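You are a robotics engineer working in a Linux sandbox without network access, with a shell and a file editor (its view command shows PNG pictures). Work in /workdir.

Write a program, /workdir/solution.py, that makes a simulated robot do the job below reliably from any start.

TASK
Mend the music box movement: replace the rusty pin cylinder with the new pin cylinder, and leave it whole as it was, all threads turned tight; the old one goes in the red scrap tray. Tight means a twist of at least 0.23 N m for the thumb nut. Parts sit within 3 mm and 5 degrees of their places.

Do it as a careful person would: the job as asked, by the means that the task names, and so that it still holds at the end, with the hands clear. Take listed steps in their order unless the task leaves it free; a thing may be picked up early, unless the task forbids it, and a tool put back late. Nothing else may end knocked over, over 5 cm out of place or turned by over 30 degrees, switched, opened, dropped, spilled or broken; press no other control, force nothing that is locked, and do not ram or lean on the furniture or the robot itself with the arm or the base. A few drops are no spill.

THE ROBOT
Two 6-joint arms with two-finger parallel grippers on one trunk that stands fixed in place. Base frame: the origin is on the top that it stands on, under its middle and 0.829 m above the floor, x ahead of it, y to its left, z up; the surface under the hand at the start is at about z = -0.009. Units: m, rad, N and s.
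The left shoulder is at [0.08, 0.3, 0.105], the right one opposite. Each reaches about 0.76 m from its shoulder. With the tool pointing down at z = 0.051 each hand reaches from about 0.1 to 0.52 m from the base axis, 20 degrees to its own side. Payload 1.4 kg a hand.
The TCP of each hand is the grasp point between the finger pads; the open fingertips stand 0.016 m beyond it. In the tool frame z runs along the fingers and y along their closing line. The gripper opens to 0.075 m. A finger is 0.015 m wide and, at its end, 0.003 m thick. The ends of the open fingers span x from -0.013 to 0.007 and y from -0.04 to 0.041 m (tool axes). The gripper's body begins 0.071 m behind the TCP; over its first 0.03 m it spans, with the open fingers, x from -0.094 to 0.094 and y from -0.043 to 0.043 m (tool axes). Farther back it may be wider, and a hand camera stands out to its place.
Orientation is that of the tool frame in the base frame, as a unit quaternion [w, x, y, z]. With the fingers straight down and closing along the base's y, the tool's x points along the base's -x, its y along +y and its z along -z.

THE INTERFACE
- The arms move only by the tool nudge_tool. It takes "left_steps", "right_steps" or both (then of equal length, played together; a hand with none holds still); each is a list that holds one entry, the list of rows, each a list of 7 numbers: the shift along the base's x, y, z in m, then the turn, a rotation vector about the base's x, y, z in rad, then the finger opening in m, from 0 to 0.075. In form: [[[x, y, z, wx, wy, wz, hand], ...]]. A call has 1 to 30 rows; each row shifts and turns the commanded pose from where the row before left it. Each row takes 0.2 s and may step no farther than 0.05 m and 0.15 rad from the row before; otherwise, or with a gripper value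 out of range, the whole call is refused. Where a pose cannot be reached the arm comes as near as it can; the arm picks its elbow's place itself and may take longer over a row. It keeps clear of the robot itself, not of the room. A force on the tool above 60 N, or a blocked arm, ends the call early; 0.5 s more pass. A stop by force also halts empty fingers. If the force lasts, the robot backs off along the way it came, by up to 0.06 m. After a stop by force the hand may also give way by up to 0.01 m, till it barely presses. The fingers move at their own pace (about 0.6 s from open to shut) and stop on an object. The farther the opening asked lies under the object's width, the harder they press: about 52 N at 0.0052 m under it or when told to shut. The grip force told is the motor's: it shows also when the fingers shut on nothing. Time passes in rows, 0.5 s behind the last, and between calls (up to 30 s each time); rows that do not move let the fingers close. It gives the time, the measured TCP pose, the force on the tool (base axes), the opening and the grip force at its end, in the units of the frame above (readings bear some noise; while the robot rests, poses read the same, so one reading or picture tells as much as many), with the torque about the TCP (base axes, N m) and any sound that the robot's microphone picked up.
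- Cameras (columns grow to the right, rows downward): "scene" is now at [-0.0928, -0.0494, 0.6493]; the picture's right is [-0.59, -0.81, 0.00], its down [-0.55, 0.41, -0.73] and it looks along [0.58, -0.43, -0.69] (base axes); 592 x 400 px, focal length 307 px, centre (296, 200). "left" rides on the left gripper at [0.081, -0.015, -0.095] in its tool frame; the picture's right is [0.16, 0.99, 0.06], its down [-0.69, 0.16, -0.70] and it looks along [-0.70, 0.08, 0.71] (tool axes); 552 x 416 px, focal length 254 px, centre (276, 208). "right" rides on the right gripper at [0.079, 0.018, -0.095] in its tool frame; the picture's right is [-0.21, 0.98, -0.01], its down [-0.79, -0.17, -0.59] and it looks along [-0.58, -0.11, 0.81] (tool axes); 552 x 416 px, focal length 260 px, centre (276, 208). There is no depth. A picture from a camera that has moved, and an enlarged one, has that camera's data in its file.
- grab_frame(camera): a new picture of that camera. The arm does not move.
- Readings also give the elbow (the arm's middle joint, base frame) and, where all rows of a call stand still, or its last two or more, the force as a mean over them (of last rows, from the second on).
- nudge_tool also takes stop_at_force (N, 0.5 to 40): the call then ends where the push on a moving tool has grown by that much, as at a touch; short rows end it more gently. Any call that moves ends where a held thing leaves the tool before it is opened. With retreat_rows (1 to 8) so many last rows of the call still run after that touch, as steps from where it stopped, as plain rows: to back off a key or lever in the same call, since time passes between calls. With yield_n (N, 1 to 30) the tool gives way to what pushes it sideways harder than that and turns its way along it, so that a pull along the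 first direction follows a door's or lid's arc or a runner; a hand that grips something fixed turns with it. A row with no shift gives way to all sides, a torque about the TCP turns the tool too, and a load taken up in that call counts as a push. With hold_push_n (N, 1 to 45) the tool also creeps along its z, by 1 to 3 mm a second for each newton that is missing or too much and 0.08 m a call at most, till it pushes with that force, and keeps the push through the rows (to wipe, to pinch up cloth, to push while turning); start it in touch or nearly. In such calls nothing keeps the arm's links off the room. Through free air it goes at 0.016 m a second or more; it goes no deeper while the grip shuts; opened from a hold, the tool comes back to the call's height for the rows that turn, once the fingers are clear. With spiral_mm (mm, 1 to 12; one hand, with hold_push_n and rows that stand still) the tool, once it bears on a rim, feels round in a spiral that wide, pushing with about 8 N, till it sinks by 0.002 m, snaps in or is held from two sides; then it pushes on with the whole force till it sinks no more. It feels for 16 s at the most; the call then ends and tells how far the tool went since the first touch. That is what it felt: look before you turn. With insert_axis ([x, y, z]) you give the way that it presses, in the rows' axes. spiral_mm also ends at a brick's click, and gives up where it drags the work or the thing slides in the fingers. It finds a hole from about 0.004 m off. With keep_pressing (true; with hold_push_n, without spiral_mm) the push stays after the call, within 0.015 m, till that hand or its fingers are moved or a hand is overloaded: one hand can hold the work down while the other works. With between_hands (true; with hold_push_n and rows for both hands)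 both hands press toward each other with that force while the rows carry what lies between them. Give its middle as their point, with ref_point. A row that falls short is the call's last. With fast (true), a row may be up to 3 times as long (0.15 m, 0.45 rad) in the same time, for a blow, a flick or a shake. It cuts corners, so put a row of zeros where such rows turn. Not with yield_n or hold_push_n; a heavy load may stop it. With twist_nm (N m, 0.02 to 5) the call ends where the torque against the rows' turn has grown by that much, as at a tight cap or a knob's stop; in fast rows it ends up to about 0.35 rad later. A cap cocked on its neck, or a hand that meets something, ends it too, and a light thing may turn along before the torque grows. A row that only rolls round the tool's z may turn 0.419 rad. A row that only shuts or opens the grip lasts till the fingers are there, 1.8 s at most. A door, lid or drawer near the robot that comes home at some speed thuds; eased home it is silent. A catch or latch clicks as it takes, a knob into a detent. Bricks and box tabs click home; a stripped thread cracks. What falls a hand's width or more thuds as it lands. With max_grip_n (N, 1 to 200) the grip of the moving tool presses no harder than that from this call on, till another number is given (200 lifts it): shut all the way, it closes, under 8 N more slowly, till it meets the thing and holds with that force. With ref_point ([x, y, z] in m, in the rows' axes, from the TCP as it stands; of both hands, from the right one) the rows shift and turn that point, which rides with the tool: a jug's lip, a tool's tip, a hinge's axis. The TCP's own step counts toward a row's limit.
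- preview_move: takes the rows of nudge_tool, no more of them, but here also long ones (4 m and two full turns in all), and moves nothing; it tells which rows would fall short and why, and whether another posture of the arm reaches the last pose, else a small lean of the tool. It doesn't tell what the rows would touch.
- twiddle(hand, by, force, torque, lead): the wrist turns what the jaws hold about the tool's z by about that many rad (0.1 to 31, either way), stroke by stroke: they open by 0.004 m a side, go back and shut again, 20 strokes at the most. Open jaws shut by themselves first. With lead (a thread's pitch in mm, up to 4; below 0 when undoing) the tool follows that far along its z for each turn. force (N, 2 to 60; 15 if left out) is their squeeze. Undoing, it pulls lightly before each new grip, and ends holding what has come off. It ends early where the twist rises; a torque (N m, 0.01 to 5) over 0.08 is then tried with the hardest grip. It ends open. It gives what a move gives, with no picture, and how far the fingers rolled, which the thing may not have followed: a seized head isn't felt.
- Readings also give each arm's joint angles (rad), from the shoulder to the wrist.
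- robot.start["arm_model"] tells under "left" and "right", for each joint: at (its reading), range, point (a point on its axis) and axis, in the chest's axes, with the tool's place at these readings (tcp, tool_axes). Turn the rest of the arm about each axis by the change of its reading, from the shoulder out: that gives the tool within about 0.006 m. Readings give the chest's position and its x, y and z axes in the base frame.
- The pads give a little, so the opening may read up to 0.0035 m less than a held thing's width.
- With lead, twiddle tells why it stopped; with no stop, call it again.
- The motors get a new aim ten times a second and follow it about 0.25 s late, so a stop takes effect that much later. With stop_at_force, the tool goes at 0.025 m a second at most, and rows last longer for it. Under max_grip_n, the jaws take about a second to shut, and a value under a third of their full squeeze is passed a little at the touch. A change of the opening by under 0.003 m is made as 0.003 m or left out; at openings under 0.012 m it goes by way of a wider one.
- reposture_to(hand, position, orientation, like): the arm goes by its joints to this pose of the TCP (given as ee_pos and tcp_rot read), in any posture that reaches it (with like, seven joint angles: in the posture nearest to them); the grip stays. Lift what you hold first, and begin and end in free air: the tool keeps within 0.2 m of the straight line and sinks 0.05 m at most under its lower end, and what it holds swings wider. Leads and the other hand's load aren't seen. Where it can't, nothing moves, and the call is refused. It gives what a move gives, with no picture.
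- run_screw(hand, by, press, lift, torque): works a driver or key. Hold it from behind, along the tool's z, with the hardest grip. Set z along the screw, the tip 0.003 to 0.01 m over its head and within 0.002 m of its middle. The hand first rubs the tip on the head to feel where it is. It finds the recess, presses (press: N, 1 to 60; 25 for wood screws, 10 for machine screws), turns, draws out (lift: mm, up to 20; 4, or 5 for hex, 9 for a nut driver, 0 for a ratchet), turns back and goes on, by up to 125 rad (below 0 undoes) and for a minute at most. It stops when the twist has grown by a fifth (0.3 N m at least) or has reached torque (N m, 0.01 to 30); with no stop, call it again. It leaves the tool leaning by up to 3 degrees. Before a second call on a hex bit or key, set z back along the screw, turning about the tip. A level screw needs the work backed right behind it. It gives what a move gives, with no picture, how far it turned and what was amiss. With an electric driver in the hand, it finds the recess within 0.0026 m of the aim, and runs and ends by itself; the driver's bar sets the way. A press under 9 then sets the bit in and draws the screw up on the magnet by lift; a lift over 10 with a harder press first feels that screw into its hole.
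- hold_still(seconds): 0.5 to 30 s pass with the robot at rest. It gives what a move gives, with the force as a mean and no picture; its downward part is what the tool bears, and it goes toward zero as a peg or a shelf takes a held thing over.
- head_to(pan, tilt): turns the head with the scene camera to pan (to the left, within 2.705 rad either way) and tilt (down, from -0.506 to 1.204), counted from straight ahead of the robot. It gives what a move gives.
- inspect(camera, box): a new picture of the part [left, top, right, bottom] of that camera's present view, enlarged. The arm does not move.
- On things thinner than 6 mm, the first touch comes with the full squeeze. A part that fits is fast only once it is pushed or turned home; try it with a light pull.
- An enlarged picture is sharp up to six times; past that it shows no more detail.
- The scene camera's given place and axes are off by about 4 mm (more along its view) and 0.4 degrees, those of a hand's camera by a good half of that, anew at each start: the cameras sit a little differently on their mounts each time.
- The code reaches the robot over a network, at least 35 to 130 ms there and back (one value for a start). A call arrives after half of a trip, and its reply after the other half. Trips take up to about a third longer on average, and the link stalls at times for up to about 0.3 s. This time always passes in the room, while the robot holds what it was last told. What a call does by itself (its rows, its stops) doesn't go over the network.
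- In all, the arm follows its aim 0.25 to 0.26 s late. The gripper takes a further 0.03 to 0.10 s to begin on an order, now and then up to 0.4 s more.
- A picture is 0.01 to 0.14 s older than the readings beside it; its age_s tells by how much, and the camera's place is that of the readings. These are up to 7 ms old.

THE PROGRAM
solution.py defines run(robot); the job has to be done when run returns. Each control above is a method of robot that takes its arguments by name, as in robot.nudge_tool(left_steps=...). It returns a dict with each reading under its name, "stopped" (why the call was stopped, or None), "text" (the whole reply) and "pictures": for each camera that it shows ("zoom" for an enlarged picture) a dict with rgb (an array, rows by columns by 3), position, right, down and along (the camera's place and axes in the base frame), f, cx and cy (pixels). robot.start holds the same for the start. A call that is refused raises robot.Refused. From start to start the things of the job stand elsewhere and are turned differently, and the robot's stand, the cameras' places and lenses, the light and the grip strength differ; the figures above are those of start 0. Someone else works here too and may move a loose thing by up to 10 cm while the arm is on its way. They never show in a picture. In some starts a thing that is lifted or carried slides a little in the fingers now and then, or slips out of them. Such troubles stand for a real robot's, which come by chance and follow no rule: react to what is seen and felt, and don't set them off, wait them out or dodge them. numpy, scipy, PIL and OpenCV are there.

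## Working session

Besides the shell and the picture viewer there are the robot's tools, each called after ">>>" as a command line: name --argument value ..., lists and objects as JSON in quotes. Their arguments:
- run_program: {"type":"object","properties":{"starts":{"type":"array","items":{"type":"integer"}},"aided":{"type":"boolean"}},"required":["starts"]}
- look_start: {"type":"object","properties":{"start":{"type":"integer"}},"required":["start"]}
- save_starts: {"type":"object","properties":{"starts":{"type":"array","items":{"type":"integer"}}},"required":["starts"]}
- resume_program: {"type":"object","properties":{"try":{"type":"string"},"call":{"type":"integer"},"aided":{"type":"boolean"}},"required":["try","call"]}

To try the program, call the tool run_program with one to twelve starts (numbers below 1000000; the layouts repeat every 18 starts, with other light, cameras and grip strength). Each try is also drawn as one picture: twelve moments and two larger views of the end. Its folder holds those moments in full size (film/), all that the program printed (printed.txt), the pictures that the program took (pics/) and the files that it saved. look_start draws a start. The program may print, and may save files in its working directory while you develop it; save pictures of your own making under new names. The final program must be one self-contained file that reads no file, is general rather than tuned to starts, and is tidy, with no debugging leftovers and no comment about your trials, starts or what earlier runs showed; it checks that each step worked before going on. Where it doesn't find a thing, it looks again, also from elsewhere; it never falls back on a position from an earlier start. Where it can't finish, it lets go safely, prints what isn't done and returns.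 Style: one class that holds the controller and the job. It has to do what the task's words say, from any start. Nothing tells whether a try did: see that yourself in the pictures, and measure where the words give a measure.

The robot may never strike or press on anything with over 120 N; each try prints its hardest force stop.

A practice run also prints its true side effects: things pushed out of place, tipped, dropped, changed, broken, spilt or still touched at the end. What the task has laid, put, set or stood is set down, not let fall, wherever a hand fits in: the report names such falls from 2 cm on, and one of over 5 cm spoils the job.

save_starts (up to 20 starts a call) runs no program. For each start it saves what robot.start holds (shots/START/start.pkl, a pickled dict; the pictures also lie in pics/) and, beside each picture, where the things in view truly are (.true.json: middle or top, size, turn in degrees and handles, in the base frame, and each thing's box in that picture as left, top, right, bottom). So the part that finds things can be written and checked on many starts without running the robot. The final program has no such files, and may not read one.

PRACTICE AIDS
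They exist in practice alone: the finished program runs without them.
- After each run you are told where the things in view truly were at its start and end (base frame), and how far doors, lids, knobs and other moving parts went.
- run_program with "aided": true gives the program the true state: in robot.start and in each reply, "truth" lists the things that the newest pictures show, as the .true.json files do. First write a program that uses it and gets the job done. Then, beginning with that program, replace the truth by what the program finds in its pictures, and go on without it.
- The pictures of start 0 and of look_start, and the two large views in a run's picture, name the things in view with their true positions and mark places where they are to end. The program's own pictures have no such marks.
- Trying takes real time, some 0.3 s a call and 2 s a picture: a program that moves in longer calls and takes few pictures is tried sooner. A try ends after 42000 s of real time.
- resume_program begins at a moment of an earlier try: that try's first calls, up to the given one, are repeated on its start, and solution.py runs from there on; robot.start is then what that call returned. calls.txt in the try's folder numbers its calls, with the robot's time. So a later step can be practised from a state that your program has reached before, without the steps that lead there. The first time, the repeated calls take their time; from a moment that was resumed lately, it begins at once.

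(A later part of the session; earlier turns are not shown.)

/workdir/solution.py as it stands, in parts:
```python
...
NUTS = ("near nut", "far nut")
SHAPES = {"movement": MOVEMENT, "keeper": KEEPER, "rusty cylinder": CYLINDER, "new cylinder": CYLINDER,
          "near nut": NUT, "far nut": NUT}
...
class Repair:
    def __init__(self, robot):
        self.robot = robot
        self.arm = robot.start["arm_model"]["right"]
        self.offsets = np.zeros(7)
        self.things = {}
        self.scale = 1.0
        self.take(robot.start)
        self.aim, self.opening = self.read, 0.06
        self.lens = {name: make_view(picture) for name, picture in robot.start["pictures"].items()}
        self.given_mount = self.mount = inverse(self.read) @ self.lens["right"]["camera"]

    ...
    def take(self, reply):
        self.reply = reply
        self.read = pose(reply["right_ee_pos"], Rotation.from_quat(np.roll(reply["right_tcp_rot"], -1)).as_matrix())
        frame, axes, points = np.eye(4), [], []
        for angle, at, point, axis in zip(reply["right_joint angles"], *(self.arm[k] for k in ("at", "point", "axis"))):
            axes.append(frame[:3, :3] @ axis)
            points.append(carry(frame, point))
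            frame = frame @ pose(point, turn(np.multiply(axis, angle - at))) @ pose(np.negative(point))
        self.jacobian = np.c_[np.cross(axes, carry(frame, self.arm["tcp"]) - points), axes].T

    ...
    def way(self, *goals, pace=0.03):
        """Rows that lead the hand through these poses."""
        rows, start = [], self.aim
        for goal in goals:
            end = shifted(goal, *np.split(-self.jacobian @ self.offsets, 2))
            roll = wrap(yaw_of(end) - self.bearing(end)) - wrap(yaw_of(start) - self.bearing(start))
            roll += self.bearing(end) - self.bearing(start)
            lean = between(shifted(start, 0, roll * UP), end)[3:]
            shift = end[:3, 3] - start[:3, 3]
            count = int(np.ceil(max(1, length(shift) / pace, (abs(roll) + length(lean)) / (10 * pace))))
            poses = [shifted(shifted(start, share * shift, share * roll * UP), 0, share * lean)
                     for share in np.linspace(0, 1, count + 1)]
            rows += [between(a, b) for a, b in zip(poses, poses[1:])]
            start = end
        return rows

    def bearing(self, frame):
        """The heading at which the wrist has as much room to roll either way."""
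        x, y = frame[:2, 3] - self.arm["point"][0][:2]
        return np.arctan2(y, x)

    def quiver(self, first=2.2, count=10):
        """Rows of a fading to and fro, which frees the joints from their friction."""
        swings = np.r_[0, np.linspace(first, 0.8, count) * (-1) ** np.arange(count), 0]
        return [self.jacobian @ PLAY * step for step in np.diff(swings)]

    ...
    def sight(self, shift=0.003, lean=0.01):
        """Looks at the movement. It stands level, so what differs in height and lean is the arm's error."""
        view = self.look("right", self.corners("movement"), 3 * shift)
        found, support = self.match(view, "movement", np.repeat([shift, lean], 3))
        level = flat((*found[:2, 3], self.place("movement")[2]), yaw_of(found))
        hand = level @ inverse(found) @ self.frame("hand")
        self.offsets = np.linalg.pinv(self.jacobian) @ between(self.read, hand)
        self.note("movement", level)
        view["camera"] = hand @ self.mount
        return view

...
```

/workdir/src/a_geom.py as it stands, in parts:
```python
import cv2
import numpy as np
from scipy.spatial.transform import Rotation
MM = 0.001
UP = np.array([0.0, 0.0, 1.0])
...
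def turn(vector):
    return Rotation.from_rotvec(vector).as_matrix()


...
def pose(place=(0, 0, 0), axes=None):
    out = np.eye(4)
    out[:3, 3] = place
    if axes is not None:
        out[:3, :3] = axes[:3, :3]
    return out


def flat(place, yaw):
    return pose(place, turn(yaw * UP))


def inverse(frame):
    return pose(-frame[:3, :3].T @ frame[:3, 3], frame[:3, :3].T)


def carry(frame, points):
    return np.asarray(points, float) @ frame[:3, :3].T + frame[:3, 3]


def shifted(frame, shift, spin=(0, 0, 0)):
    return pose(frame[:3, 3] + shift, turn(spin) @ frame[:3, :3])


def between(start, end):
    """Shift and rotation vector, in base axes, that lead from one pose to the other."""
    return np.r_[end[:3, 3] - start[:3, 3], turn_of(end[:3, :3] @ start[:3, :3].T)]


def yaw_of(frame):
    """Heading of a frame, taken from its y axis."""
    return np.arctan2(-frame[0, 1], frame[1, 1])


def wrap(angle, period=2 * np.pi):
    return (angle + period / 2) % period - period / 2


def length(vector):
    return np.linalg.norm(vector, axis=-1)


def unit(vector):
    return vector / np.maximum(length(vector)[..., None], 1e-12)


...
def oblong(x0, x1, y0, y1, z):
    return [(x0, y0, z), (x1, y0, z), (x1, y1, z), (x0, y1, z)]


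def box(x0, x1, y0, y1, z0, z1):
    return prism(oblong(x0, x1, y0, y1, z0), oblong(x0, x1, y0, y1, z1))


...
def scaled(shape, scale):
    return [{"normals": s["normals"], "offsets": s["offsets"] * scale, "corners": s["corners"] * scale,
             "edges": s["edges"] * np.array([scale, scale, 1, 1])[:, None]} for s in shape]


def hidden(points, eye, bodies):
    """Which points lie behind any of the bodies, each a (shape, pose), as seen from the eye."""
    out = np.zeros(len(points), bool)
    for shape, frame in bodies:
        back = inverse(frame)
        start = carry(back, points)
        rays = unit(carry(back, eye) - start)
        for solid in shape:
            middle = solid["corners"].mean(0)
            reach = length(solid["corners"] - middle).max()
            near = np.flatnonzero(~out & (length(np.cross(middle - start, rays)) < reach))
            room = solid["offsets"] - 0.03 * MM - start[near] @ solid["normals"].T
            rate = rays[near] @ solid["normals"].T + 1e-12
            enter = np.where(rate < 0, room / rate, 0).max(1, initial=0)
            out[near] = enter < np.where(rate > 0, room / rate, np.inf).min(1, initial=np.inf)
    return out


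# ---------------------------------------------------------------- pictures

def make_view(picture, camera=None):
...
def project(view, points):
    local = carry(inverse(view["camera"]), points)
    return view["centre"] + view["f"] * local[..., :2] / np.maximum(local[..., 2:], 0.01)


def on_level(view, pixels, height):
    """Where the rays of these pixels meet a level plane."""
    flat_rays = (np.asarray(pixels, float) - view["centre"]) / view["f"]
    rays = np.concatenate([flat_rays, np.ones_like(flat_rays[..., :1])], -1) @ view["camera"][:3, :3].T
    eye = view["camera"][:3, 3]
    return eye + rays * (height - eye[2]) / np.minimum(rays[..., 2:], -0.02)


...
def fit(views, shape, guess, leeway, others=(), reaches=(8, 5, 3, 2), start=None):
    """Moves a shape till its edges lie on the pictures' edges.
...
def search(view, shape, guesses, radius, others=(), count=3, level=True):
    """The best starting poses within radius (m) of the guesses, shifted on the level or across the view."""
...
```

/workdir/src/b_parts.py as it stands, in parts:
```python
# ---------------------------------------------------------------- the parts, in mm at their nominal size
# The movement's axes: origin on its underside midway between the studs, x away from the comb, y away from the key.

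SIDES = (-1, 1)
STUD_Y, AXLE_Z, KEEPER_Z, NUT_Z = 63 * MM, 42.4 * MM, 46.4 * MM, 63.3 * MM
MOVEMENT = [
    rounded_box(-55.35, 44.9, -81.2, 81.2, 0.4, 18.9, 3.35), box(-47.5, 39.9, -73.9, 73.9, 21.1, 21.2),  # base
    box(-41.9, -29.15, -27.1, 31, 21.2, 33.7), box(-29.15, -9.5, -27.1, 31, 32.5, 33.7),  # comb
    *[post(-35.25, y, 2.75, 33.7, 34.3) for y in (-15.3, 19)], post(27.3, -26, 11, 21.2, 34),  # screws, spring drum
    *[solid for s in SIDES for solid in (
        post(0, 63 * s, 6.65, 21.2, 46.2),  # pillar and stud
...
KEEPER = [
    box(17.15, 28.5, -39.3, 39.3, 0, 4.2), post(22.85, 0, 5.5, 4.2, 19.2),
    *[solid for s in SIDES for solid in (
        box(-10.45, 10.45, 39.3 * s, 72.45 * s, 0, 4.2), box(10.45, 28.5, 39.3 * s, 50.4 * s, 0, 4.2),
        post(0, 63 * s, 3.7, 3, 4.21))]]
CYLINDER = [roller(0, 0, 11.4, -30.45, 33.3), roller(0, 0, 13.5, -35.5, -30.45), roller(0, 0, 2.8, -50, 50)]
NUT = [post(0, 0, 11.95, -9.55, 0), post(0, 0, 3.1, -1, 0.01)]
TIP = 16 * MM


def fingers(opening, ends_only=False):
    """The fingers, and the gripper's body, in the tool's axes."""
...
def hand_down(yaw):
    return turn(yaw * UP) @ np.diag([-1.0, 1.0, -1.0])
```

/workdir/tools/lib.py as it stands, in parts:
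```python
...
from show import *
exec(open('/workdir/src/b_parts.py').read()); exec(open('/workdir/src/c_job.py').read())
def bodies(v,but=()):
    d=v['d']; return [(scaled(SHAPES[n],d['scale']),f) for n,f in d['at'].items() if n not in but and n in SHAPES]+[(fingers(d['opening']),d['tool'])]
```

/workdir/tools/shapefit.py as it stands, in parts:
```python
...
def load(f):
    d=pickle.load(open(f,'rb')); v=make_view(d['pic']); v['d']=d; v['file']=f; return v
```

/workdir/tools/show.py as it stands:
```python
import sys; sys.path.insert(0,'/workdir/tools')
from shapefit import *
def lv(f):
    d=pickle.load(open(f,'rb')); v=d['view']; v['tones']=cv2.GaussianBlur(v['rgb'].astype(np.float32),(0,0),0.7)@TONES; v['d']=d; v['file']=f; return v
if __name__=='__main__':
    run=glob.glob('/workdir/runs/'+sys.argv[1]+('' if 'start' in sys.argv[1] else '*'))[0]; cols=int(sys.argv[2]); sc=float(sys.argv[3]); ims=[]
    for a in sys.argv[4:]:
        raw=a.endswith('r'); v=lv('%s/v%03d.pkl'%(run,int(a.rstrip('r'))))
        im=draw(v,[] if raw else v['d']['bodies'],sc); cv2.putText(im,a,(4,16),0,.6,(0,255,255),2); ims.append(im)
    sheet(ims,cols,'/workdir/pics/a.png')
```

```bash
cd /workdir && python3 - <<'EOF'
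s=open('src/b_parts.py').read()
s=s.replace("TIP = 16 * MM\n",'''BOARD = [
    box(-100, 100, -190.5, 190.5, -7.5, -0.5), box(-93.6, 93.6, -184.2, 184.2, -0.1, 0),  # plank, green mat
    *[solid for s in SIDES for solid in (  # the new cylinder's cradle
        box(39.5, 56.6, -119.4 + 39.2 * s, -119.4 + 48.6 * s, 0, 19.3),
        box(39.5, 44.7, -119.4 + 39.2 * s, -119.4 + 48.6 * s, 19.3, 26.3),
        box(51.4, 56.6, -119.4 + 39.2 * s, -119.4 + 48.6 * s, 19.3, 26.3),
        box(39.5, 56.6, -119.4 + 51.1 * s, -119.4 + 55.2 * s, 0, 26.4))]]
KEY = [box(5, 43, -110, -81, 0, 24)]
TIP = 16 * MM
''')
open('src/b_parts.py','w').write(s)
s=open('src/a_geom.py').read()
s=s.replace("import cv2\n","from types import SimpleNamespace\n\nimport cv2\n",1)
s=s.replace('''def hidden(points''','''def corners(shape, frame):
    return carry(frame, np.concatenate([solid["corners"] for solid in shape]))


def skin(shape, spacing=0.005):
    """Points spread along the edges of a shape."""
    ends = np.concatenate([solid["edges"][:, :2] for solid in shape])
    points = np.concatenate([np.linspace(a, b, 2 + int(length(b - a) / spacing)) for a, b in ends])
    return points[np.unique(np.round(points / (0.6 * spacing)), axis=0, return_index=True)[1]]


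def clearance(points, bodies):
    """How near each set of points comes to the bodies, whose solids count as boxes."""
    gap = np.full(points.shape[:-2], 1.0)
    for shape, frame in bodies:
        local = carry(inverse(frame), points)
        for solid in shape:
            outside = np.maximum(solid["corners"].min(0) - local, local - solid["corners"].max(0))
            gap = np.minimum(gap, (length(np.maximum(outside, 0)) + np.minimum(outside.max(-1), 0)).min(-1))
    return gap


def hidden(points''')
s+='''

def best_fit(view, shape, starts, leeway, others, guess=None):
    """Fits from each start, and refines the best. Without a guess, each start is its own."""
    fits = [(*fit([view], shape, s if guess is None else guess, leeway, others, (8, 5, 3), s), s) for s in starts]
    if not fits:
        return guess, 0.0
    found, _, start = max(fits, key=lambda entry: entry[1])
    return fit([view], shape, start if guess is None else guess, leeway, others, (5, 3, 2), found)


def green(rgb):
    red, leaf, blue = np.moveaxis(np.float32(rgb), -1, 0)
    return (leaf > 1.04 * red) & (leaf > 0.92 * blue) & (blue > 0.4 * leaf)


def patches(view, mask, height):
    """The mask's patches laid on a level plane: pose, width and length of the oblong round each, and its area."""
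    mask = cv2.morphologyEx(np.uint8(mask), cv2.MORPH_OPEN, np.ones((2, 2)))
    found = []
    for contour in cv2.findContours(mask, cv2.RETR_EXTERNAL, cv2.CHAIN_APPROX_SIMPLE)[0]:
        if cv2.arcLength(contour, True) > 80:
            hull = cv2.convexHull(np.float32(on_level(view, contour[:, 0], height)[:, :2]))
            middle, size, angle = cv2.minAreaRect(hull)
            yaw = wrap(np.radians(angle) + (size[0] > size[1]) * np.pi / 2, np.pi)
            found.append((flat((*middle, height), yaw), *sorted(size), cv2.contourArea(hull)))
    return found
'''
open('src/a_geom.py','w').write(s)
EOF
cat > src/c_job.py <<'EOF'


# ---------------------------------------------------------------- the job

NUTS = ("key side nut", "far side nut")
CYLINDERS = ("rusty cylinder", "new cylinder")
SHAPES = {"board": BOARD, "movement": MOVEMENT, "keeper": KEEPER,
          **dict.fromkeys(NUTS, NUT), **dict.fromkeys(CYLINDERS, CYLINDER)}
SEATS = {"keeper": (0, 0, KEEPER_Z), NUTS[0]: (0, -STUD_Y, NUT_Z), NUTS[1]: (0, STUD_Y, NUT_Z),
         **dict.fromkeys(CYLINDERS, (0, 0, AXLE_Z))}
LYING = {**dict.fromkeys(NUTS, 12.5 * MM), **dict.fromkeys(CYLINDERS, 11.5 * MM)}  # the origin's height on the mat
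CRADLE = np.array([48.2, -119.3, 22.2]) * MM
THREAD = 5.75 * MM  # how far a nut rises till it is free
PITCH = 1 * MM
TWIST = 0.45  # N m, about twice what counts as tight
CLEAR = 0.112  # the hand's height over the mat on its ways
SEEN = 0.5  # the share of an outline that a picture has to bear out
PLAY = np.array([5, 11, 0, -14, 10, 11, 9]) * 1e-3  # how far friction lets each joint trail (rad)
REST = np.zeros(6)


def rise(height):
    return np.r_[height * UP, 0, 0, 0]


class Repair:
    def __init__(self, robot):
        self.robot = robot
        self.arms = {side: SimpleNamespace(side=side, model=robot.start["arm_model"][side], offsets=np.zeros(7),
                                           lens=make_view(robot.start["pictures"][side]), opening=0.06, ready=False)
                     for side in ("right", "left")}
        self.arm = self.arms["right"]
        self.take(robot.start)
        for arm in self.arms.values():
            arm.aim = arm.home = arm.read
            arm.mount = arm.given_mount = inverse(arm.read) @ arm.lens["camera"]
        self.scene = make_view(robot.start["pictures"]["scene"])
        self.things = {}  # name: what holds it, and its pose there
        self.scale, self.mat, self.tray = 1.0, 0.004, None

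    # ------------------------------------------------------------ the arms

    def take(self, reply):
        self.reply = reply
        for side, arm in self.arms.items():
            axes = Rotation.from_quat(np.roll(reply[side + "_tcp_rot"], -1)).as_matrix()
            arm.read = pose(reply[side + "_ee_pos"], axes)
            arm.jacobian = self.chain(arm.model, reply[side + "_joint angles"])[1]

    def reading(self, name):
        return self.reply[f"{self.arm.side}_{name}"]

    def chain(self, model, angles):
        """The tool's pose at these joint angles, and its shift and turn for a turn of each joint."""
        frame, axes, points = pose(self.reply["chest position"]), [], []
        turns = turn(np.subtract(angles, model["at"])[:, None] * model["axis"])
        for axis, point, spin in zip(model["axis"], model["point"], turns):
            axes.append(frame[:3, :3] @ axis)
            points.append(carry(frame, point))
            frame = frame @ pose(point - spin @ point, spin)
        tool = frame @ pose(model["tcp"], np.transpose(model["tool_axes"]))
        return tool, np.c_[np.cross(axes, tool[:3, 3] - points), axes].T

    def outward(self, frame):
        return frame[:2, 3] - self.arm.model["point"][0][:2]

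    def bearing(self, frame):
        """The heading at which the wrist has as much room to roll either way."""
        return np.arctan2(*self.outward(frame)[::-1])

    def as_read(self, frame):
        return shifted(frame, *np.split(-self.arm.jacobian @ self.arm.offsets, 2))

    def reaches(self, frame):
        goal, model = self.as_read(frame), self.arm.model
        limits = 0.99 * np.transpose(model["range"])
        angles = np.array([self.bearing(goal), *model["at"][1:6], wrap(self.bearing(goal) - yaw_of(goal))])
        for _ in range(10):
            angles = np.clip(angles, *limits)
            tool, jacobian = self.chain(model, angles)
            miss = between(tool, goal)
            if length(miss) < 0.001:
                return length(self.outward(goal)) > 0.165
            angles = angles + np.clip(np.linalg.pinv(jacobian) @ miss, -0.5, 0.5)
        return False

    def leaning(self, frame):
        """The pose with the fingers leant outward as far as the arm needs to get there."""
        if length(self.outward(frame)) < 0.3:
            return frame
        axis = np.cross([*unit(self.outward(frame)), 0], UP)
        return next(filter(self.reaches, (shifted(frame, 0, a * axis) for a in np.arange(0, 0.7, 0.04))), frame)

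    # ------------------------------------------------------------ moving

    def play(self, rows, **options):
        """Runs rows, each a step of the hand or a new opening of the fingers. Tells why they stopped."""
        arm, steps = self.arm, []
        for row in rows:
            if np.isscalar(row):
                arm.opening, row = row, REST
            steps.append([*map(float, row), float(arm.opening)])
            arm.aim = shifted(arm.aim, row[:3], row[3:])
        self.take(self.robot.nudge_tool(**{arm.side + "_steps": [steps]}, **options))
        if self.reply["stopped"] or "out of reach" in self.reply["text"]:
            arm.aim = arm.read
        return self.reply["stopped"]

    def way(self, *goals, pace=0.03):
        """Rows that lead the hand through these poses."""
        aims = [self.arm.aim]
        start = shifted(aims[0], *np.split(self.arm.jacobian @ self.arm.offsets, 2))
        for end in goals:
            roll = np.diff([self.bearing(f) + wrap(yaw_of(f) - self.bearing(f)) for f in (start, end)])[0]
            shift, lean = np.split(between(shifted(start, 0, roll * UP), end), 2)
            count = int(np.ceil(max(1, length(shift) / pace, (abs(roll) + length(lean)) / (10 * pace))))
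            for share in np.arange(1, count + 1) / count:
                frame = shifted(shifted(start, share * shift, share * roll * UP), 0, share * lean)
                aims.append(self.as_read(self.leaning(frame)))
            start = end
        steps = [between(a, b) for a, b in zip(aims, aims[1:])]
        return [part for step in steps for n in [1 + int(length(step[3:]) / 0.33)] for part in [step / n] * n]

    def quiver(self, first=2.2, count=10):
        """Rows of a fading to and fro, which frees the joints from their friction."""
        swings = np.r_[0, np.linspace(first, 0.8, count) * (-1) ** np.arange(count), 0]
        return [self.arm.jacobian @ PLAY * step for step in np.diff(swings)]

    def go(self, *goals, pace=0.03):
        rows = self.way(*goals, pace=pace)
        return not any(self.play(rows[first:first + 30], fast=True) for first in range(0, len(rows), 30))

    def above(self, frame):
        return shifted(frame, max(self.mat + CLEAR - frame[2, 3], 0) * UP)

    def travel(self, goal):
        """Up, across and down to a pose."""
        return self.go(self.above(self.frame("hand")), self.above(goal), goal)

    def settle(self, goal, tolerance=1.2 * MM):
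        rows = self.way(shifted(goal, 0.8 * MM * UP))
        for _ in range(3):
            self.play(rows + self.quiver(), fast=True)
            miss = between(self.frame("hand"), goal)
            if length(miss[:3] * [1, 1, 0.6]) < tolerance:
                return
            rows = [0.6 * np.clip(miss, -0.005, 0.005)]

    def hover(self, frame):
        self.travel(self.above(pose(frame[:3, 3], hand_down(self.bearing(frame)))))

    def use(self, side):
        """Goes on with that arm. At first it learns how its camera sits and how far its joints read wrong."""
        if self.arm.side != side and self.arm.ready:
            self.travel(self.arm.home)
        self.arm = self.arms[side]
        if not self.arm.ready:
            self.hover(self.frame("movement") @ pose((-0.02, 0, 0)))
            self.calibrate()
            if not self.sight(0.008, 0.06, anchored=True):
                self.find_movement()
                self.hover(self.frame("movement") @ pose((-0.02, 0, 0)))
                self.need(self.sight(0.008, 0.06, anchored=True), "the hand's camera does not show the movement")
            self.arm.ready = True

    # ------------------------------------------------------------ where things are

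    @staticmethod
    def need(result, trouble):
        if not result:
            raise RuntimeError(trouble)
        return result

    def frame(self, name):
        if name == "room":
            return np.eye(4)
        if name == "hand":
            return shifted(self.arm.read, *np.split(self.arm.jacobian @ self.arm.offsets, 2))
        holder, local = self.things[name]
        return self.frame(holder) @ local

    def holder(self, name):
        return self.things[name][0]

    def note(self, name, frame, holder=None):
        holder = holder or self.holder(name)
        self.things[name] = holder, inverse(self.frame(holder)) @ frame

    def shape(self, name):
        return self.tray if name == "tray" else scaled(SHAPES[name], self.scale)

    def seat(self, name, height=0.0):
        return self.frame("movement") @ pose(np.multiply(SEATS[name], self.scale) + height * UP)

    def misfit(self, name, target):
        """Shift and turn from a part to a target, without the turn of a round part about its own axis."""
        frame = self.frame(name)
        miss = between(frame, target)
        if name != "keeper":
            axis = 2 if name in NUTS else 1
            miss[3:] = np.cross(frame[:3, axis], target[:3, axis])
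        return miss

    def bodies(self, *but):
        return [(self.shape(name), self.frame(name)) for name in self.things if name not in but]

    def screens(self, name):
        """What may hide a thing."""
        return self.bodies(name, "board", "tray") + [(fingers(self.reading("opening")), self.frame("hand"))]

    def obstacles(self, *but):
        return self.bodies("board", *but) + [(self.shape("board")[2:], self.frame("board")),
                                             (scaled(KEY, self.scale), self.frame("movement"))]

    # ------------------------------------------------------------ seeing

    def look(self, points=None, margin=0.008, scene=False):
        """A new picture, enlarged to these points."""
        arm = self.arm
        lens = self.scene if scene else {**arm.lens, "camera": self.frame("hand") @ arm.mount}
        pixels = np.array([[0, 0], lens["size"]])
        if points is not None:
            around = np.reshape(points, (-1, 1, 3)) + margin * np.array(oblong(-1, 1, -1, 1, 0))
            pixels = np.clip(project(lens, around.reshape(-1, 3)), *pixels)
        size = np.round(lens["size"] * np.clip(np.max(np.ptp(pixels, axis=0) / lens["size"]), 1 / 6, 1))
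        corner = np.clip(np.round((pixels.max(0) + pixels.min(0) - size) / 2), 0, lens["size"] - size)
        reply = self.robot.inspect(camera="scene" if scene else arm.side, box=[int(v) for v in (*corner, *corner + size)])
        view = make_view(reply["pictures"]["zoom"])
        if not scene:
            arm.read = view["camera"] @ inverse(arm.given_mount)
            view["camera"] = self.frame("hand") @ arm.mount
        return view

    def face(self, point):
        x, y, z = point - self.scene["camera"][:3, 3]
        self.take(self.robot.head_to(pan=float(np.arctan2(y, x)), tilt=float(min(np.arctan2(-z, np.hypot(x, y)), 1.2))))
        self.take(self.robot.hold_still(seconds=0.5))
        self.scene = make_view(self.robot.grab_frame(camera="scene")["pictures"]["scene"])

    def calibrate(self):
        """Finds the camera's place on the hand from how it sees the fingers."""
        shape = fingers(self.reading("opening"), True)
        view = {**self.look(corners(shape, self.frame("hand")), 0.004), "camera": self.arm.given_mount}
        starts = search(view, shape, [np.eye(4)], 0.008, level=False)
        found, support = best_fit(view, shape, starts, [0.003] * 3 + [1e-5] * 3, (), np.eye(4))
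        self.log('calib', found[:3, 3] * 1000, round(support, 2))  # DEV
        if support > 0.4:
            self.arm.mount = inverse(found) @ self.arm.given_mount

    def match(self, view, name, leeway):
        """The pose near the known one at which the view shows a thing, or None."""
        shape, known, others = self.shape(name), self.frame(name), self.screens(name)
        ray = unit(known[:3, 3] - view["camera"][:3, 3])
        spins = (-1, -0.5, 0, 0.5, 1) if leeway[5] > 0.04 else (0,)
        guesses = [shifted(known, depth * leeway[2] * ray, spin * leeway[5] * UP)
                   for depth in (-2, -1, 0, 1, 2) for spin in spins]
        starts = search(view, shape, guesses, 3 * leeway[0], others, level=False)
        found, support = best_fit(view, shape, starts, leeway, others, known)
        d = between(known, found); self.log(name[:8], d[:3] * 1000, np.degrees(d[3:]), 'S%.2f' % support, 'hand', (inverse(self.frame("hand")) @ found)[:3, 3] * 1000)  # DEV
        return found if support > SEEN + 0.07 * (name == "movement") else None

    def sight(self, shift=0.004, lean=0.015, anchored=False):
        """Looks at the movement. It stands level, so what differs in height and lean is the arm's error.

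        anchored: the movement is known to stand where it was seen, so all that differs is the arm's error.
        """
        view = self.look(corners(self.shape("movement"), self.frame("movement")), 2.5 * shift)
        found = self.match(view, "movement", np.repeat([shift, lean], 3))
        if found is None:
            found = self.match(view, "movement", [0.01, 0.01, shift, 2 * lean, 2 * lean, 0.12])
        if found is None:
            return None
        if not anchored:
            self.note("movement", flat((*found[:2, 3], self.mat), yaw_of(found)))
        hand = self.frame("movement") @ inverse(found) @ self.frame("hand")
        self.arm.offsets = np.linalg.pinv(self.arm.jacobian) @ between(self.arm.read, hand)
        view["camera"] = hand @ self.arm.mount
        return view

    def measure(self, name, view=None, shift=0.002, lean=0.002, yaw=0.02):
        """Corrects a part's pose from a picture. Tells whether it showed."""
        own = view is None
        view = view or self.look(corners(self.shape(name), self.frame(name)), 0.004 + 3 * shift)
        found = self.match(view, name, [shift, shift, min(shift, 0.003), lean, lean, 0.001 if name in NUTS else yaw])
        if found is None:
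            return False
        if own and self.holder(name) == "movement":
            slide = between(self.frame(name), found)[:3] * [1, 1, 0]
            self.note("movement", shifted(self.frame("movement"), slide))
        self.note(name, found)
        return True

    # ------------------------------------------------------------ finding

    def find_mat(self):
        for side in (-0.15, 0.25, -0.5):
            self.face(np.array([0.33, side, 0]))
            mats = [patch for patch in patches(self.scene, green(cv2.blur(self.scene["rgb"], (3, 3))), self.mat)
                    if 0.1 < patch[1] < 0.3 and 0.15 < patch[2] < 0.6 and length(patch[0][:2, 3]) < 0.65]
            if mats:
                return max(mats, key=lambda patch: patch[3])[0]
        raise RuntimeError("the repair board is not in sight")

    def find_movement(self):
        """Finds the movement on the mat with the head's camera, and its size from the height that it seems to have."""
        mat, shape = self.find_mat(), self.shape("movement")
        for name in self.things:
            if self.holder(name) == "movement":
                shape = shape + placed(self.shape(name), self.things[name][1])
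        leeway = [0.02, 0.02, 0.03, 0.005, 0.005, 0.1]
        spots = [mat @ pose((x, y, 0)) for x in (-0.05, 0.05) for y in np.arange(-2, 3) * 0.1]
        for yaws in (np.arange(-3, 4) * 0.1, np.arange(63) * 0.1):
            view = self.look(carry(mat, oblong(-0.13, 0.2, -0.26, 0.26, 0)), scene=True)
            starts = search(view, shape, [spot @ flat(0, yaw) for spot in spots for yaw in yaws], 0.06, count=6)
            found, support = best_fit(view, shape, starts, leeway, ())
            self.log('scene movement', found[:3, 3] * 1000, round(support, 2))  # DEV
            view = self.look(corners(shape, found), 0.015, scene=True)
            eye = view["camera"][:3, 3]
            guesses = [shifted(found, share * (found[:3, 3] - eye)) for share in (-0.03, -0.015, 0, 0.015, 0.03)]
            found, support = best_fit(view, shape, search(view, shape, guesses, 0.01, level=False), leeway, ())
            self.log('scene movement', found[:3, 3] * 1000, round(support, 2))  # DEV
            if support > SEEN:
                share = (eye[2] - self.mat) / (eye[2] - found[2, 3])
                self.note("movement", flat(eye + share * (found[:3, 3] - eye), yaw_of(found)), "room")
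                return share
        raise RuntimeError("the movement is not in sight")

    def find_board(self):
        mat, shape = self.find_mat(), self.shape("board")
        view = self.look(carry(mat, oblong(-0.13, 0.15, -0.26, 0.26, 0)), scene=True)
        guesses = [mat @ flat((0, y, 0), end + yaw) for y in (-0.06, -0.02, 0.02, 0.06) for end in (0, np.pi)
                   for yaw in np.arange(-3, 4) * 0.015]
        others = self.bodies("board")
        starts = search(view, shape, guesses, 0.03, others, 6)
        found, support = best_fit(view, shape, starts, [0.01, 0.01, 0.002, 0.005, 0.005, 0.03], others)
        self.log('scene board', found[:3, 3] * 1000, np.degrees([yaw_of(found)]), round(support, 2))  # DEV
        self.note("board", flat((*found[:2, 3], self.mat), yaw_of(found)), "room")
        return view

    def spot_tray(self, view):
        """Looks for a red patch of the tray's size. How red it shows depends on the camera, so several hues are tried."""
        hue, saturation, _ = cv2.split(cv2.cvtColor(np.float32(cv2.blur(view["rgb"], (3, 3))), cv2.COLOR_RGB2HSV))
        trays = [(frame, width, span) for limit in range(-4, 24, 3)
                 for frame, width, span, area in patches(view, ((hue + 30) % 360 < limit + 30) & (saturation > 0.4),
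                                                         self.mat + 0.014)
                 if 0.055 < width < 0.098 and 0.11 < span < 0.175 and area > 0.88 * width * span
                 and length(frame[:2, 3] - self.frame("board")[:2, 3]) < 0.28
                 and length(frame[:2, 3] - self.frame("movement")[:2, 3]) > 0.07]
        self.log('tray', len(trays), [np.r_[t[0][:2, 3] * 1000, np.degrees(yaw_of(t[0])), t[1] * 1000, t[2] * 1000] for t in trays[len(trays) // 2:][:1]])  # DEV
        if trays:
            frame, width, span = trays[len(trays) // 2]
            self.tray = [box(*np.array([-width, width, -span, span]) / 2 / MM, 0, 17)]
            self.note("tray", flat((*frame[:2, 3], self.mat), yaw_of(frame)), "room")
        return bool(trays)

    def lookouts(self, name):
        """Hovers where a thing was seen last, then over the board and round it."""
        spots = [self.frame(name)] if name in self.things else []
        spots += [self.frame("board") @ pose((x, y, 0)) for x, y in (
            (-0.03, -0.11), (0.06, -0.11), (-0.06, 0.08), (0.04, 0.08), (-0.02, -0.2), (-0.13, 0))]
        for spot in spots:
            span = length(self.outward(spot))
            self.hover(shifted(spot, [*self.outward(spot) * (np.clip(span, 0.2, 0.4) / span - 1), 0]))
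            yield spot

    def find_tray(self):
        for _ in self.lookouts("tray"):
            if self.spot_tray(self.look()) or self.spot_tray(self.look(self.frame("board")[:3, 3], 0.25, scene=True)):
                return
        raise RuntimeError("the scrap tray is not in sight")

    def survey(self):
        for name in ("keeper", "rusty cylinder", *NUTS):
            self.things[name] = "movement", pose(SEATS[name])
        self.scale *= self.find_movement()
        for name in ("keeper", "rusty cylinder", *NUTS):
            self.note(name, self.seat(name))
        self.spot_tray(self.find_board())
        self.note("new cylinder", self.frame("board") @ pose(CRADLE * self.scale), "room")
EOF
python3 - <<'EOF'
s=open('/workdir/src/a_geom.py').read()
s=s.replace('''def corners(shape''','''def placed(shape, frame):
    """A shape moved to a pose."""
    axes = frame[:3, :3].T
    return [{"normals": s["normals"] @ axes, "offsets": s["offsets"] + s["normals"] @ axes @ frame[:3, 3],
             "edges": s["edges"] @ axes + np.outer([1, 1, 0, 0], frame[:3, 3]), "corners": carry(frame, s["corners"])}
            for s in shape]


def corners(shape''')
open('/workdir/src/a_geom.py','w').write(s)
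EOF
cat > src/z_dev.py <<'EOF'


# ================================================================ development harness
import pickle, time, sys, traceback, copy
np.set_printoptions(precision=1, suppress=True, linewidth=200)


def light(v):
    return {k: x for k, x in v.items() if k not in ('tones', 'maps', 'rgb')}


class Spy:
    def __init__(self, robot, job):
        self._r, self._j, self.start, self.Refused = robot, job, robot.start, robot.Refused

    def __getattr__(self, name):
        def call(**kw):
            j = self._j
            j.finish()
            j.n += 1
            try:
                r = getattr(self._r, name)(**kw)
            except Exception as e:
                j.log('  #%d REFUSED' % j.n, name, e); raise
            new = r.get('truth') or []; j.truth = [t for t in j.truth or [] if t['name'] not in {u['name'] for u in new}] + new
            if name == 'grab_frame': j.pending = (make_view(r['pictures'][kw['camera']]), j.n)
            h = j.arm.side
            if h + '_ee_pos' in r:
                kw = dict(kw); kw.pop('fast', 0)
                if h + '_steps' in kw:
                    a = np.array(kw.pop(h + '_steps')[0]); s = a[:, :6].sum(0)
                    kw[h[0]] = '%s %s n%d op%.0f' % (np.round(s[:3] * 1000, 1), np.round(np.degrees(s[3:]), 1), len(a), a[-1, 6] * 1000)
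                extra = [l for l in r['text'].split('\n') if not l.startswith(('left_', 'right_', 'chest', 'head', 'time', 'stopped in', 'right joints', 'left joints'))]
                w, x, y, z = r[h + '_tcp_rot']; R = Rotation.from_quat([x, y, z, w]).as_matrix() @ hand_down(0).T
                j.log('  #%d' % j.n, name.replace('nudge_tool', ''), *['%s=%s' % (k[:5], round(v, 2) if isinstance(v, float) else v) for k, v in kw.items()], '-> t%d' % r['time'], np.array(r[h + '_ee_pos']) * 1000,
                      np.round(Rotation.from_matrix(R).as_euler('zyx', degrees=True)[::-1], 1), 'F', np.round(r[h + '_ft_force']).astype(int), 'Mz', r[h + '_moment'][2], 'op %.1f' % (r[h + '_opening'] * 1000), int(r[h + '_grip_force']),
                      (r['stopped'] or '').replace('; the commanded pose is now the measured one', '; RESET'), extra or '')
            return r
        return call


class Dev(Repair):
    def __init__(self, robot, resume=None):
        self.f, self.sf, self.n, self.pending, self.truth = open('log.txt', 'w'), open('states.pkl', 'wb'), 0, None, robot.start.get('truth')
        if resume:
            self.robot = Spy(robot, self)
            with open('../%s/states.pkl' % resume[0], 'rb') as f:
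                while True:
                    n, st = pickle.load(f)
                    if n == resume[1]: break
            self.__dict__.update(st)
            self.take(self.robot.hold_still(seconds=0.5))
        else:
            super().__init__(Spy(robot, self))
            for a in self.arms.values(): a.lens = light(a.lens)

    def log(self, *a):
        print(*a, file=self.f, flush=True)

    def look(self, *a, **k):
        v = super().look(*a, **k); self.pending = (v, self.n); print('#%d' % self.n, end=' ', file=self.f); return v

    def true(self, name):
        return sorted([t for t in self.truth if t['name'] == name and 'centre' in t], key=lambda t: t['centre'][1])

    def tell(self, keys=('cylinder', 'keeper', 'nut', 'movement', 'board')):
        if self.truth: self.log('TRUE', *['%s %s y%d t%s;' % (t['name'][:5], np.array(t['centre']) * 1000, t['yaw'], t['tilt']) for t in self.truth if 'centre' in t and any(k in t['name'] for k in keys)])

    def finish(self):
        if self.pending:
            v, n = self.pending; self.pending = None
            at = {n: self.frame(n) for n in self.things} if 'movement' in self.things else {}
            pickle.dump({'view': {**light(v), 'rgb': v['rgb']}, 'at': at, 'read': self.arm.read, 'side': self.arm.side, 'mount': self.arm.mount, 'mat': self.mat, 'q': self.reading('joint angles'), 'scale': self.scale, 'tool': self.frame('hand'), 'opening': self.reading('opening'), 'truth': self.truth, 'tray': self.tray}, open('v%03d.pkl' % n, 'wb'))
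        st = {k: v for k, v in self.__dict__.items() if k not in ('robot', 'f', 'sf', 'pending', 'reply')}; st['scene'] = light(self.scene)
        pickle.dump((self.n, st), self.sf); self.sf.flush()
EOF
cat > mk.sh <<'EOF'
#!/bin/bash
cd /workdir; cat src/a_geom.py src/b_parts.py src/c_job.py src/d_job.py src/z_dev.py exp.py > solution.py; python3 -m py_compile solution.py; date
EOF
touch src/d_job.py
python3 - <<'EOF'
s=open('/workdir/tools/show.py').read()
s=s.replace("    run=glob","    exec(open('/workdir/src/b_parts.py').read()); exec(open('/workdir/src/c_job.py').read())\n    run=glob")
s=s.replace("v['d']['bodies']","[(v['d']['tray'] if n=='tray' else scaled(SHAPES.get(n,NUT),v['d']['scale']),f) for n,f in v['d']['at'].items() if n!='tray']+[(fingers(v['d']['opening']),v['d']['tool'])]")
s=s.replace("        raw=a","        if ':' in a: r,a=a.split(':'); run=glob.glob('/workdir/runs/'+r)[0]\n        raw=a")
open('/workdir/tools/show.py','w').write(s)
EOF
cat > exp.py <<'EOF'
def run(robot):
    j=Dev(robot)
    try:
        j.survey(); k=j.true('repair board')[0]['size'][0]/0.381; c=j.true('rusty pin cylinder')[0]['centre']
        j.log('K %.3f true %.3f mat %.1f'%(j.scale,k,1000*(c[2]-AXLE_Z*k))); j.tell(['rusty','board','tray'])
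        j.use('right'); W=j.frame('movement'); b=j.bearing(W); out=np.r_[unit(j.outward(W)),0]; side=np.cross(UP,out)
        for p,a in ((-0.09*side,0.3),(0.09*side-0.03*out,-0.3),(-0.11*out,0),(-0.01*out,1.9),(-0.01*out,-1.9)):
            j.travel(j.above(pose(W[:3,3]+p,hand_down(b+a)))); j.sight()
        j.find_tray(); C=j.frame('new cylinder'); j.hover(C); j.look(); j.measure('new cylinder',shift=0.004,lean=0.02,yaw=0.05)
    finally:
        j.finish()
EOF
./mk.sh
```

```text
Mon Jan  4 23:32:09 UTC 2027
```

>>> run_program --starts '[3,11,13,16]' --aided true

```text
start 3: the program ran to its end; ended at 27 s after 27 calls; force stops 0; side effects: none; picture: runs/021_start3/film.png
truly, at the start (base frame, m): new pin cylinder middle [0.395, -0.289, 0.03], turned -86.0 degrees; bearing keeper middle [0.383, -0.084, 0.065], turned -86.0 degrees; thumb nut middle [0.37, -0.02, 0.067], turned -105.0 degrees; thumb nut middle [0.379, -0.149, 0.067], turned 113.0 degrees; rusty pin cylinder middle [0.374, -0.084, 0.051], turned -86.0 degrees; red scrap tray top [0.298, -0.292, 0.011], turned -86.0 degrees; hair dryer switch middle [0.34, 0.344, 0.046], turned to -0.0 degrees (shut 0.0, open 50.0); roller heater lid middle [0.514, 0.308, 0.1], turned to -0.0 degrees (shut 0.0, open 95.0); roller heater switch middle [0.45, 0.229, 0.027], turned to -0.0 degrees (shut 0.0, open 50.0); hair dryer middle [0.325, 0.31, 0.035], turned -86.0 degrees; hot roller middle [0.343, 0.402, 0.029], turned 94.0 degrees; red scrap tray middle [0.298, -0.292, 0.015], turned -86.0 degrees; roller heater middle [0.515, 0.308, 0.034], turned -86.0 degrees; repair board middle [0.338, -0.17, 0.017], turned -86.0 degrees; curling wand switch middle [0.318, -0.452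, 0.043], turned to -0.0 degrees (shut 0.0, open 50.0); curling wand cord middle [0.576, -0.351, 0.048]
truly, at the end (base frame, m): new pin cylinder middle [0.395, -0.289, 0.03], turned -86.0 degrees; bearing keeper middle [0.383, -0.084, 0.065], turned -86.0 degrees; thumb nut middle [0.37, -0.02, 0.067], turned -105.0 degrees; thumb nut middle [0.379, -0.149, 0.067], turned 113.0 degrees; rusty pin cylinder middle [0.374, -0.084, 0.051], turned -86.0 degrees; red scrap tray top [0.298, -0.292, 0.011], turned -86.0 degrees; hair dryer switch middle [0.34, 0.344, 0.046], turned to -0.0 degrees (shut 0.0, open 50.0); roller heater lid middle [0.514, 0.308, 0.1], turned to -0.0 degrees (shut 0.0, open 95.0); roller heater switch middle [0.45, 0.229, 0.027], turned to -0.0 degrees (shut 0.0, open 50.0); hair dryer middle [0.325, 0.31, 0.035], turned -86.0 degrees; red scrap tray middle [0.298, -0.292, 0.015], turned -86.0 degrees; hot roller middle [0.343, 0.402, 0.029], turned 94.0 degrees; roller heater middle [0.515, 0.308, 0.034], turned -86.0 degrees; repair board middle [0.338, -0.17, 0.017], turned -86.0 degrees; curling wand switch middle [0.318, -0.452, 0.043], turned to -0.0 degrees (shut 0.0, open 50.0); curling wand cord middle [0.576, -0.351, 0.048]
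truly, parts that move: hair dryer switch turns from 0 (shut) to 50 (open) degrees: -0 at the start, -0 to -0 on the way, -0 at the end; roller heater lid turns from 0 (shut) to 95 (open) degrees: -0 at the start, -0 to -0 on the way, -0 at the end; roller heater switch turns from 0 (shut) to 50 (open) degrees: -0 at the start, -0 to -0 on the way, -0 at the end; curling wand switch turns from 0 (shut) to 50 (open) degrees: -0 at the start, -0 to -0 on the way, -0 at the end; wax heat dial turns from 0 (shut) to 140 (open) degrees: 0 at the start, 0 to 0 on the way, 0 at the end; cleaner start button slides from 0 (shut) to 3 (open) mm: -0 at the start, -0 to -0 on the way, -0 at the end

start 11: the program ran to its end; ended at 27 s after 27 calls; force stops 0; side effects: none; picture: runs/021_start11/film.png
truly, at the start (base frame, m): new pin cylinder middle [0.389, -0.275, 0.014], turned -177.0 degrees; bearing keeper middle [0.381, -0.091, 0.057], turned -95.0 degrees; thumb nut middle [0.378, -0.029, 0.059], turned 129.0 degrees; thumb nut middle [0.366, -0.151, 0.058], turned -95.0 degrees; rusty pin cylinder middle [0.372, -0.09, 0.044], turned -95.0 degrees; red scrap tray top [0.277, -0.292, 0.007], turned -91.0 degrees; hair dryer switch middle [0.368, 0.333, 0.043], turned to -0.0 degrees (shut 0.0, open 50.0); hair dryer middle [0.35, 0.3, 0.031], turned -91.0 degrees; hot roller middle [0.376, 0.39, 0.025], turned 89.0 degrees; roller heater lid middle [0.539, 0.283, 0.097], turned to -0.0 degrees (shut 0.0, open 95.0); roller heater switch middle [0.468, 0.209, 0.023], turned to -0.0 degrees (shut 0.0, open 50.0); red scrap tray middle [0.277, -0.292, 0.011], turned -91.0 degrees; roller heater middle [0.54, 0.283, 0.03], turned -91.0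 degrees; nail lamp button middle [0.554, -0.207, 0.104], slid to -0.0 (shut 0.0, open 0.003); repair board middle [0.324, -0.18, 0.012], turned -91.0 degrees; curling wand cord middle [0.547, -0.379, 0.044]
truly, at the end (base frame, m): new pin cylinder middle [0.389, -0.275, 0.014], turned -177.0 degrees; bearing keeper middle [0.381, -0.091, 0.057], turned -95.0 degrees; thumb nut middle [0.378, -0.029, 0.059], turned 129.0 degrees; thumb nut middle [0.366, -0.151, 0.058], turned -95.0 degrees; rusty pin cylinder middle [0.372, -0.09, 0.044], turned -95.0 degrees; red scrap tray top [0.277, -0.292, 0.007], turned -91.0 degrees; hair dryer switch middle [0.368, 0.333, 0.043], turned to -0.0 degrees (shut 0.0, open 50.0); hair dryer middle [0.35, 0.3, 0.031], turned -91.0 degrees; hot roller middle [0.376, 0.39, 0.025], turned 89.0 degrees; red scrap tray middle [0.277, -0.292, 0.011], turned -91.0 degrees; roller heater lid middle [0.539, 0.283, 0.097], turned to -0.0 degrees (shut 0.0, open 95.0); roller heater switch middle [0.468, 0.209, 0.023], turned to -0.0 degrees (shut 0.0, open 50.0); repair board middle [0.324, -0.18, 0.012], turned -91.0 degrees; roller heater middle [0.54, 0.283, 0.03], turned -91.0 degrees; nail lamp button middle [0.554, -0.207, 0.104], slid to -0.0 (shut 0.0, open 0.003); curling wand cord middle [0.547, -0.379, 0.044]
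truly, parts that move: hair dryer switch turns from 0 (shut) to 50 (open) degrees: -0 at the start, -0 to -0 on the way, -0 at the end; roller heater lid turns from 0 (shut) to 95 (open) degrees: -0 at the start, -0 to -0 on the way, -0 at the end; roller heater switch turns from 0 (shut) to 50 (open) degrees: -0 at the start, -0 to -0 on the way, -0 at the end; nail lamp button slides from 0 (shut) to 3 (open) mm: -0 at the start, -0 to -0 on the way, -0 at the end; wax heat dial turns from 0 (shut) to 140 (open) degrees: 0 at the start, 0 to 0 on the way, 0 at the end; cleaner start button slides from 0 (shut) to 3 (open) mm: -0 at the start, -0 to -0 on the way, -0 at the end; curling wand switch turns from 0 (shut) to 50 (open) degrees: -0 at the start, -0 to -0 on the way, -0 at the end

start 13: the program ran to its end; ended at 27 s after 27 calls; force stops 0; side effects: none; picture: runs/021_start13/film.png
truly, at the start (base frame, m): new pin cylinder middle [0.299, -0.428, 0.024], turned -97.0 degrees; bearing keeper middle [0.326, -0.235, 0.056], turned -97.0 degrees; thumb nut middle [0.325, -0.173, 0.057], turned -97.0 degrees; thumb nut middle [0.31, -0.294, 0.058], turned 51.0 degrees; rusty pin cylinder middle [0.317, -0.234, 0.043], turned -97.0 degrees; hair dryer switch middle [0.371, 0.197, 0.042], turned to -0.0 degrees (shut 0.0, open 50.0); hot roller middle [0.386, 0.253, 0.024], turned 83.0 degrees; nail lamp button middle [0.493, -0.361, 0.103], slid to -0.0 (shut 0.0, open 0.003); hair dryer middle [0.35, 0.167, 0.03], turned -97.0 degrees; nail lamp middle [0.48, -0.304, 0.047], turned -97.0 degrees; music box movement middle [0.312, -0.233, 0.032], turned -97.0 degrees; cleaner start button middle [0.471, 0.332, 0.019],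 slid to -0.0 (shut 0.0, open 0.003); roller heater lid middle [0.535, 0.127, 0.096], turned to -0.0 degrees (shut 0.0, open 95.0); repair board middle [0.268, -0.307, 0.011], turned -97.0 degrees; roller heater switch middle [0.457, 0.062, 0.022], turned to -0.0 degrees (shut 0.0, open 50.0); roller heater middle [0.536, 0.127, 0.029], turned -97.0 degrees
truly, at the end (base frame, m): new pin cylinder middle [0.299, -0.428, 0.024], turned -97.0 degrees; bearing keeper middle [0.326, -0.235, 0.056], turned -97.0 degrees; thumb nut middle [0.325, -0.173, 0.057], turned -97.0 degrees; thumb nut middle [0.31, -0.294, 0.058], turned 51.0 degrees; rusty pin cylinder middle [0.317, -0.234, 0.043], turned -97.0 degrees; red scrap tray top [0.207, -0.413, 0.005], turned -97.0 degrees; hair dryer switch middle [0.371, 0.197, 0.042], turned to -0.0 degrees (shut 0.0, open 50.0); hot roller middle [0.386, 0.253, 0.024], turned 83.0 degrees; hair dryer middle [0.35, 0.167, 0.03], turned -97.0 degrees; red scrap tray middle [0.207, -0.413, 0.009], turned -97.0 degrees; repair board middle [0.268, -0.307, 0.011], turned -97.0 degrees; cleaner start button middle [0.471, 0.332, 0.019], slid to -0.0 (shut 0.0, open 0.003); roller heater lid middle [0.535, 0.127, 0.096], turned to -0.0 degrees (shut 0.0, open 95.0); curling wand switch middle [0.192, -0.579, 0.038], turned to -0.0 degrees (shut 0.0, open 50.0); roller heater switch middle [0.457, 0.062, 0.022], turned to -0.0 degrees (shut 0.0, open 50.0); rechargeable cell middle [0.314, -0.596, 0.002], turned -103.0 degrees
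truly, parts that move: hair dryer switch turns from 0 (shut) to 50 (open) degrees: -0 at the start, -0 to -0 on the way, -0 at the end; nail lamp button slides from 0 (shut) to 3 (open) mm: -0 at the start, -0 to -0 on the way, -0 at the end; cleaner start button slides from 0 (shut) to 3 (open) mm: -0 at the start, -0 to -0 on the way, -0 at the end; roller heater lid turns from 0 (shut) to 95 (open) degrees: -0 at the start, -0 to -0 on the way, -0 at the end; roller heater switch turns from 0 (shut) to 50 (open) degrees: -0 at the start, -0 to -0 on the way, -0 at the end; wax heat dial turns from 0 (shut) to 140 (open) degrees: 0 at the start, 0 to 0 on the way, 0 at the end; ultrasonic cleaner lid turns from 0 (shut) to 100 (open) degrees: -0 at the start, -0 to -0 on the way, -0 at the end; curling wand switch turns from 0 (shut) to 50 (open) degrees: -0 at the start, -0 to -0 on the way, -0 at the end

start 16: the program crashed; ended at 6 s after 9 calls; force stops 0; side effects: none; picture: runs/021_start16/film.png
truly, at the start (base frame, m): new pin cylinder middle [0.42, -0.215, 0.025], turned -79.0 degrees; bearing keeper middle [0.387, -0.003, 0.058], turned -86.0 degrees; thumb nut middle [0.373, 0.057, 0.06], turned -60.0 degrees; thumb nut middle [0.383, -0.065, 0.059], turned 19.0 degrees; rusty pin cylinder middle [0.378, -0.004, 0.045], turned -86.0 degrees; red scrap tray top [0.328, -0.23, 0.007], turned -79.0 degrees; roller heater switch middle [0.415, 0.3, 0.023], turned to -0.0 degrees (shut 0.0, open 50.0); roller heater lid middle [0.469, 0.387, 0.097], turned to -0.0 degrees (shut 0.0, open 95.0); curling wand switch middle [0.366, -0.392, 0.04], turned to -0.0 degrees (shut 0.0, open 50.0); red scrap tray middle [0.328,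 -0.23, 0.01], turned -79.0 degrees; roller heater middle [0.47, 0.387, 0.03], turned -79.0 degrees; wax heat dial middle [0.417, 0.147, 0.035], turned to 0.0 degrees (shut 0.0, open 140.0); wax warmer middle [0.503, 0.164, 0.033], turned -79.0 degrees; hair dryer middle [0.281, 0.366, 0.031], turned -79.0 degrees; rechargeable cell middle [0.497, -0.4, 0.004], turned -75.0 degrees; curling wand middle [0.39, -0.489, 0.014], turned -79.0 degrees
truly, at the end (base frame, m): new pin cylinder middle [0.42, -0.215, 0.025], turned -79.0 degrees; bearing keeper middle [0.387, -0.003, 0.058], turned -86.0 degrees; thumb nut middle [0.373, 0.057, 0.06], turned -60.0 degrees; thumb nut middle [0.383, -0.065, 0.059], turned 19.0 degrees; rusty pin cylinder middle [0.378, -0.004, 0.045], turned -86.0 degrees; red scrap tray top [0.328, -0.23, 0.007], turned -79.0 degrees; roller heater switch middle [0.415, 0.3, 0.023], turned to -0.0 degrees (shut 0.0, open 50.0); roller heater lid middle [0.469, 0.387, 0.097], turned to -0.0 degrees (shut 0.0, open 95.0); curling wand switch middle [0.366, -0.392, 0.04], turned to -0.0 degrees (shut 0.0, open 50.0); red scrap tray middle [0.328, -0.23, 0.01], turned -79.0 degrees; roller heater middle [0.47, 0.387, 0.03], turned -79.0 degrees; wax heat dial middle [0.417, 0.147, 0.035], turned to 0.0 degrees (shut 0.0, open 140.0); wax warmer middle [0.503, 0.164, 0.033], turned -79.0 degrees; hair dryer middle [0.281, 0.366, 0.031], turned -79.0 degrees; rechargeable cell middle [0.497, -0.4, 0.004], turned -75.0 degrees; curling wand middle [0.39, -0.489, 0.014], turned -79.0 degrees
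truly, parts that move: roller heater switch turns from 0 (shut) to 50 (open) degrees: -0 at the start, -0 to -0 on the way, -0 at the end; roller heater lid turns from 0 (shut) to 95 (open) degrees: -0 at the start, -0 to -0 on the way, -0 at the end; curling wand switch turns from 0 (shut) to 50 (open) degrees: -0 at the start, -0 to -0 on the way, -0 at the end; wax heat dial turns from 0 (shut) to 140 (open) degrees: 0 at the start, 0 to 0 on the way, 0 at the end
Traceback (most recent call last):
  File "solution.py", line 871, in run
    j.survey(); k=j.true('repair board')[0]['size'][0]/0.381; c=j.true('rusty pin cylinder')[0]['centre']
                  ~~~~~~~~~~~~~~~~~~~~~~^^^
IndexError: list index out of range
```

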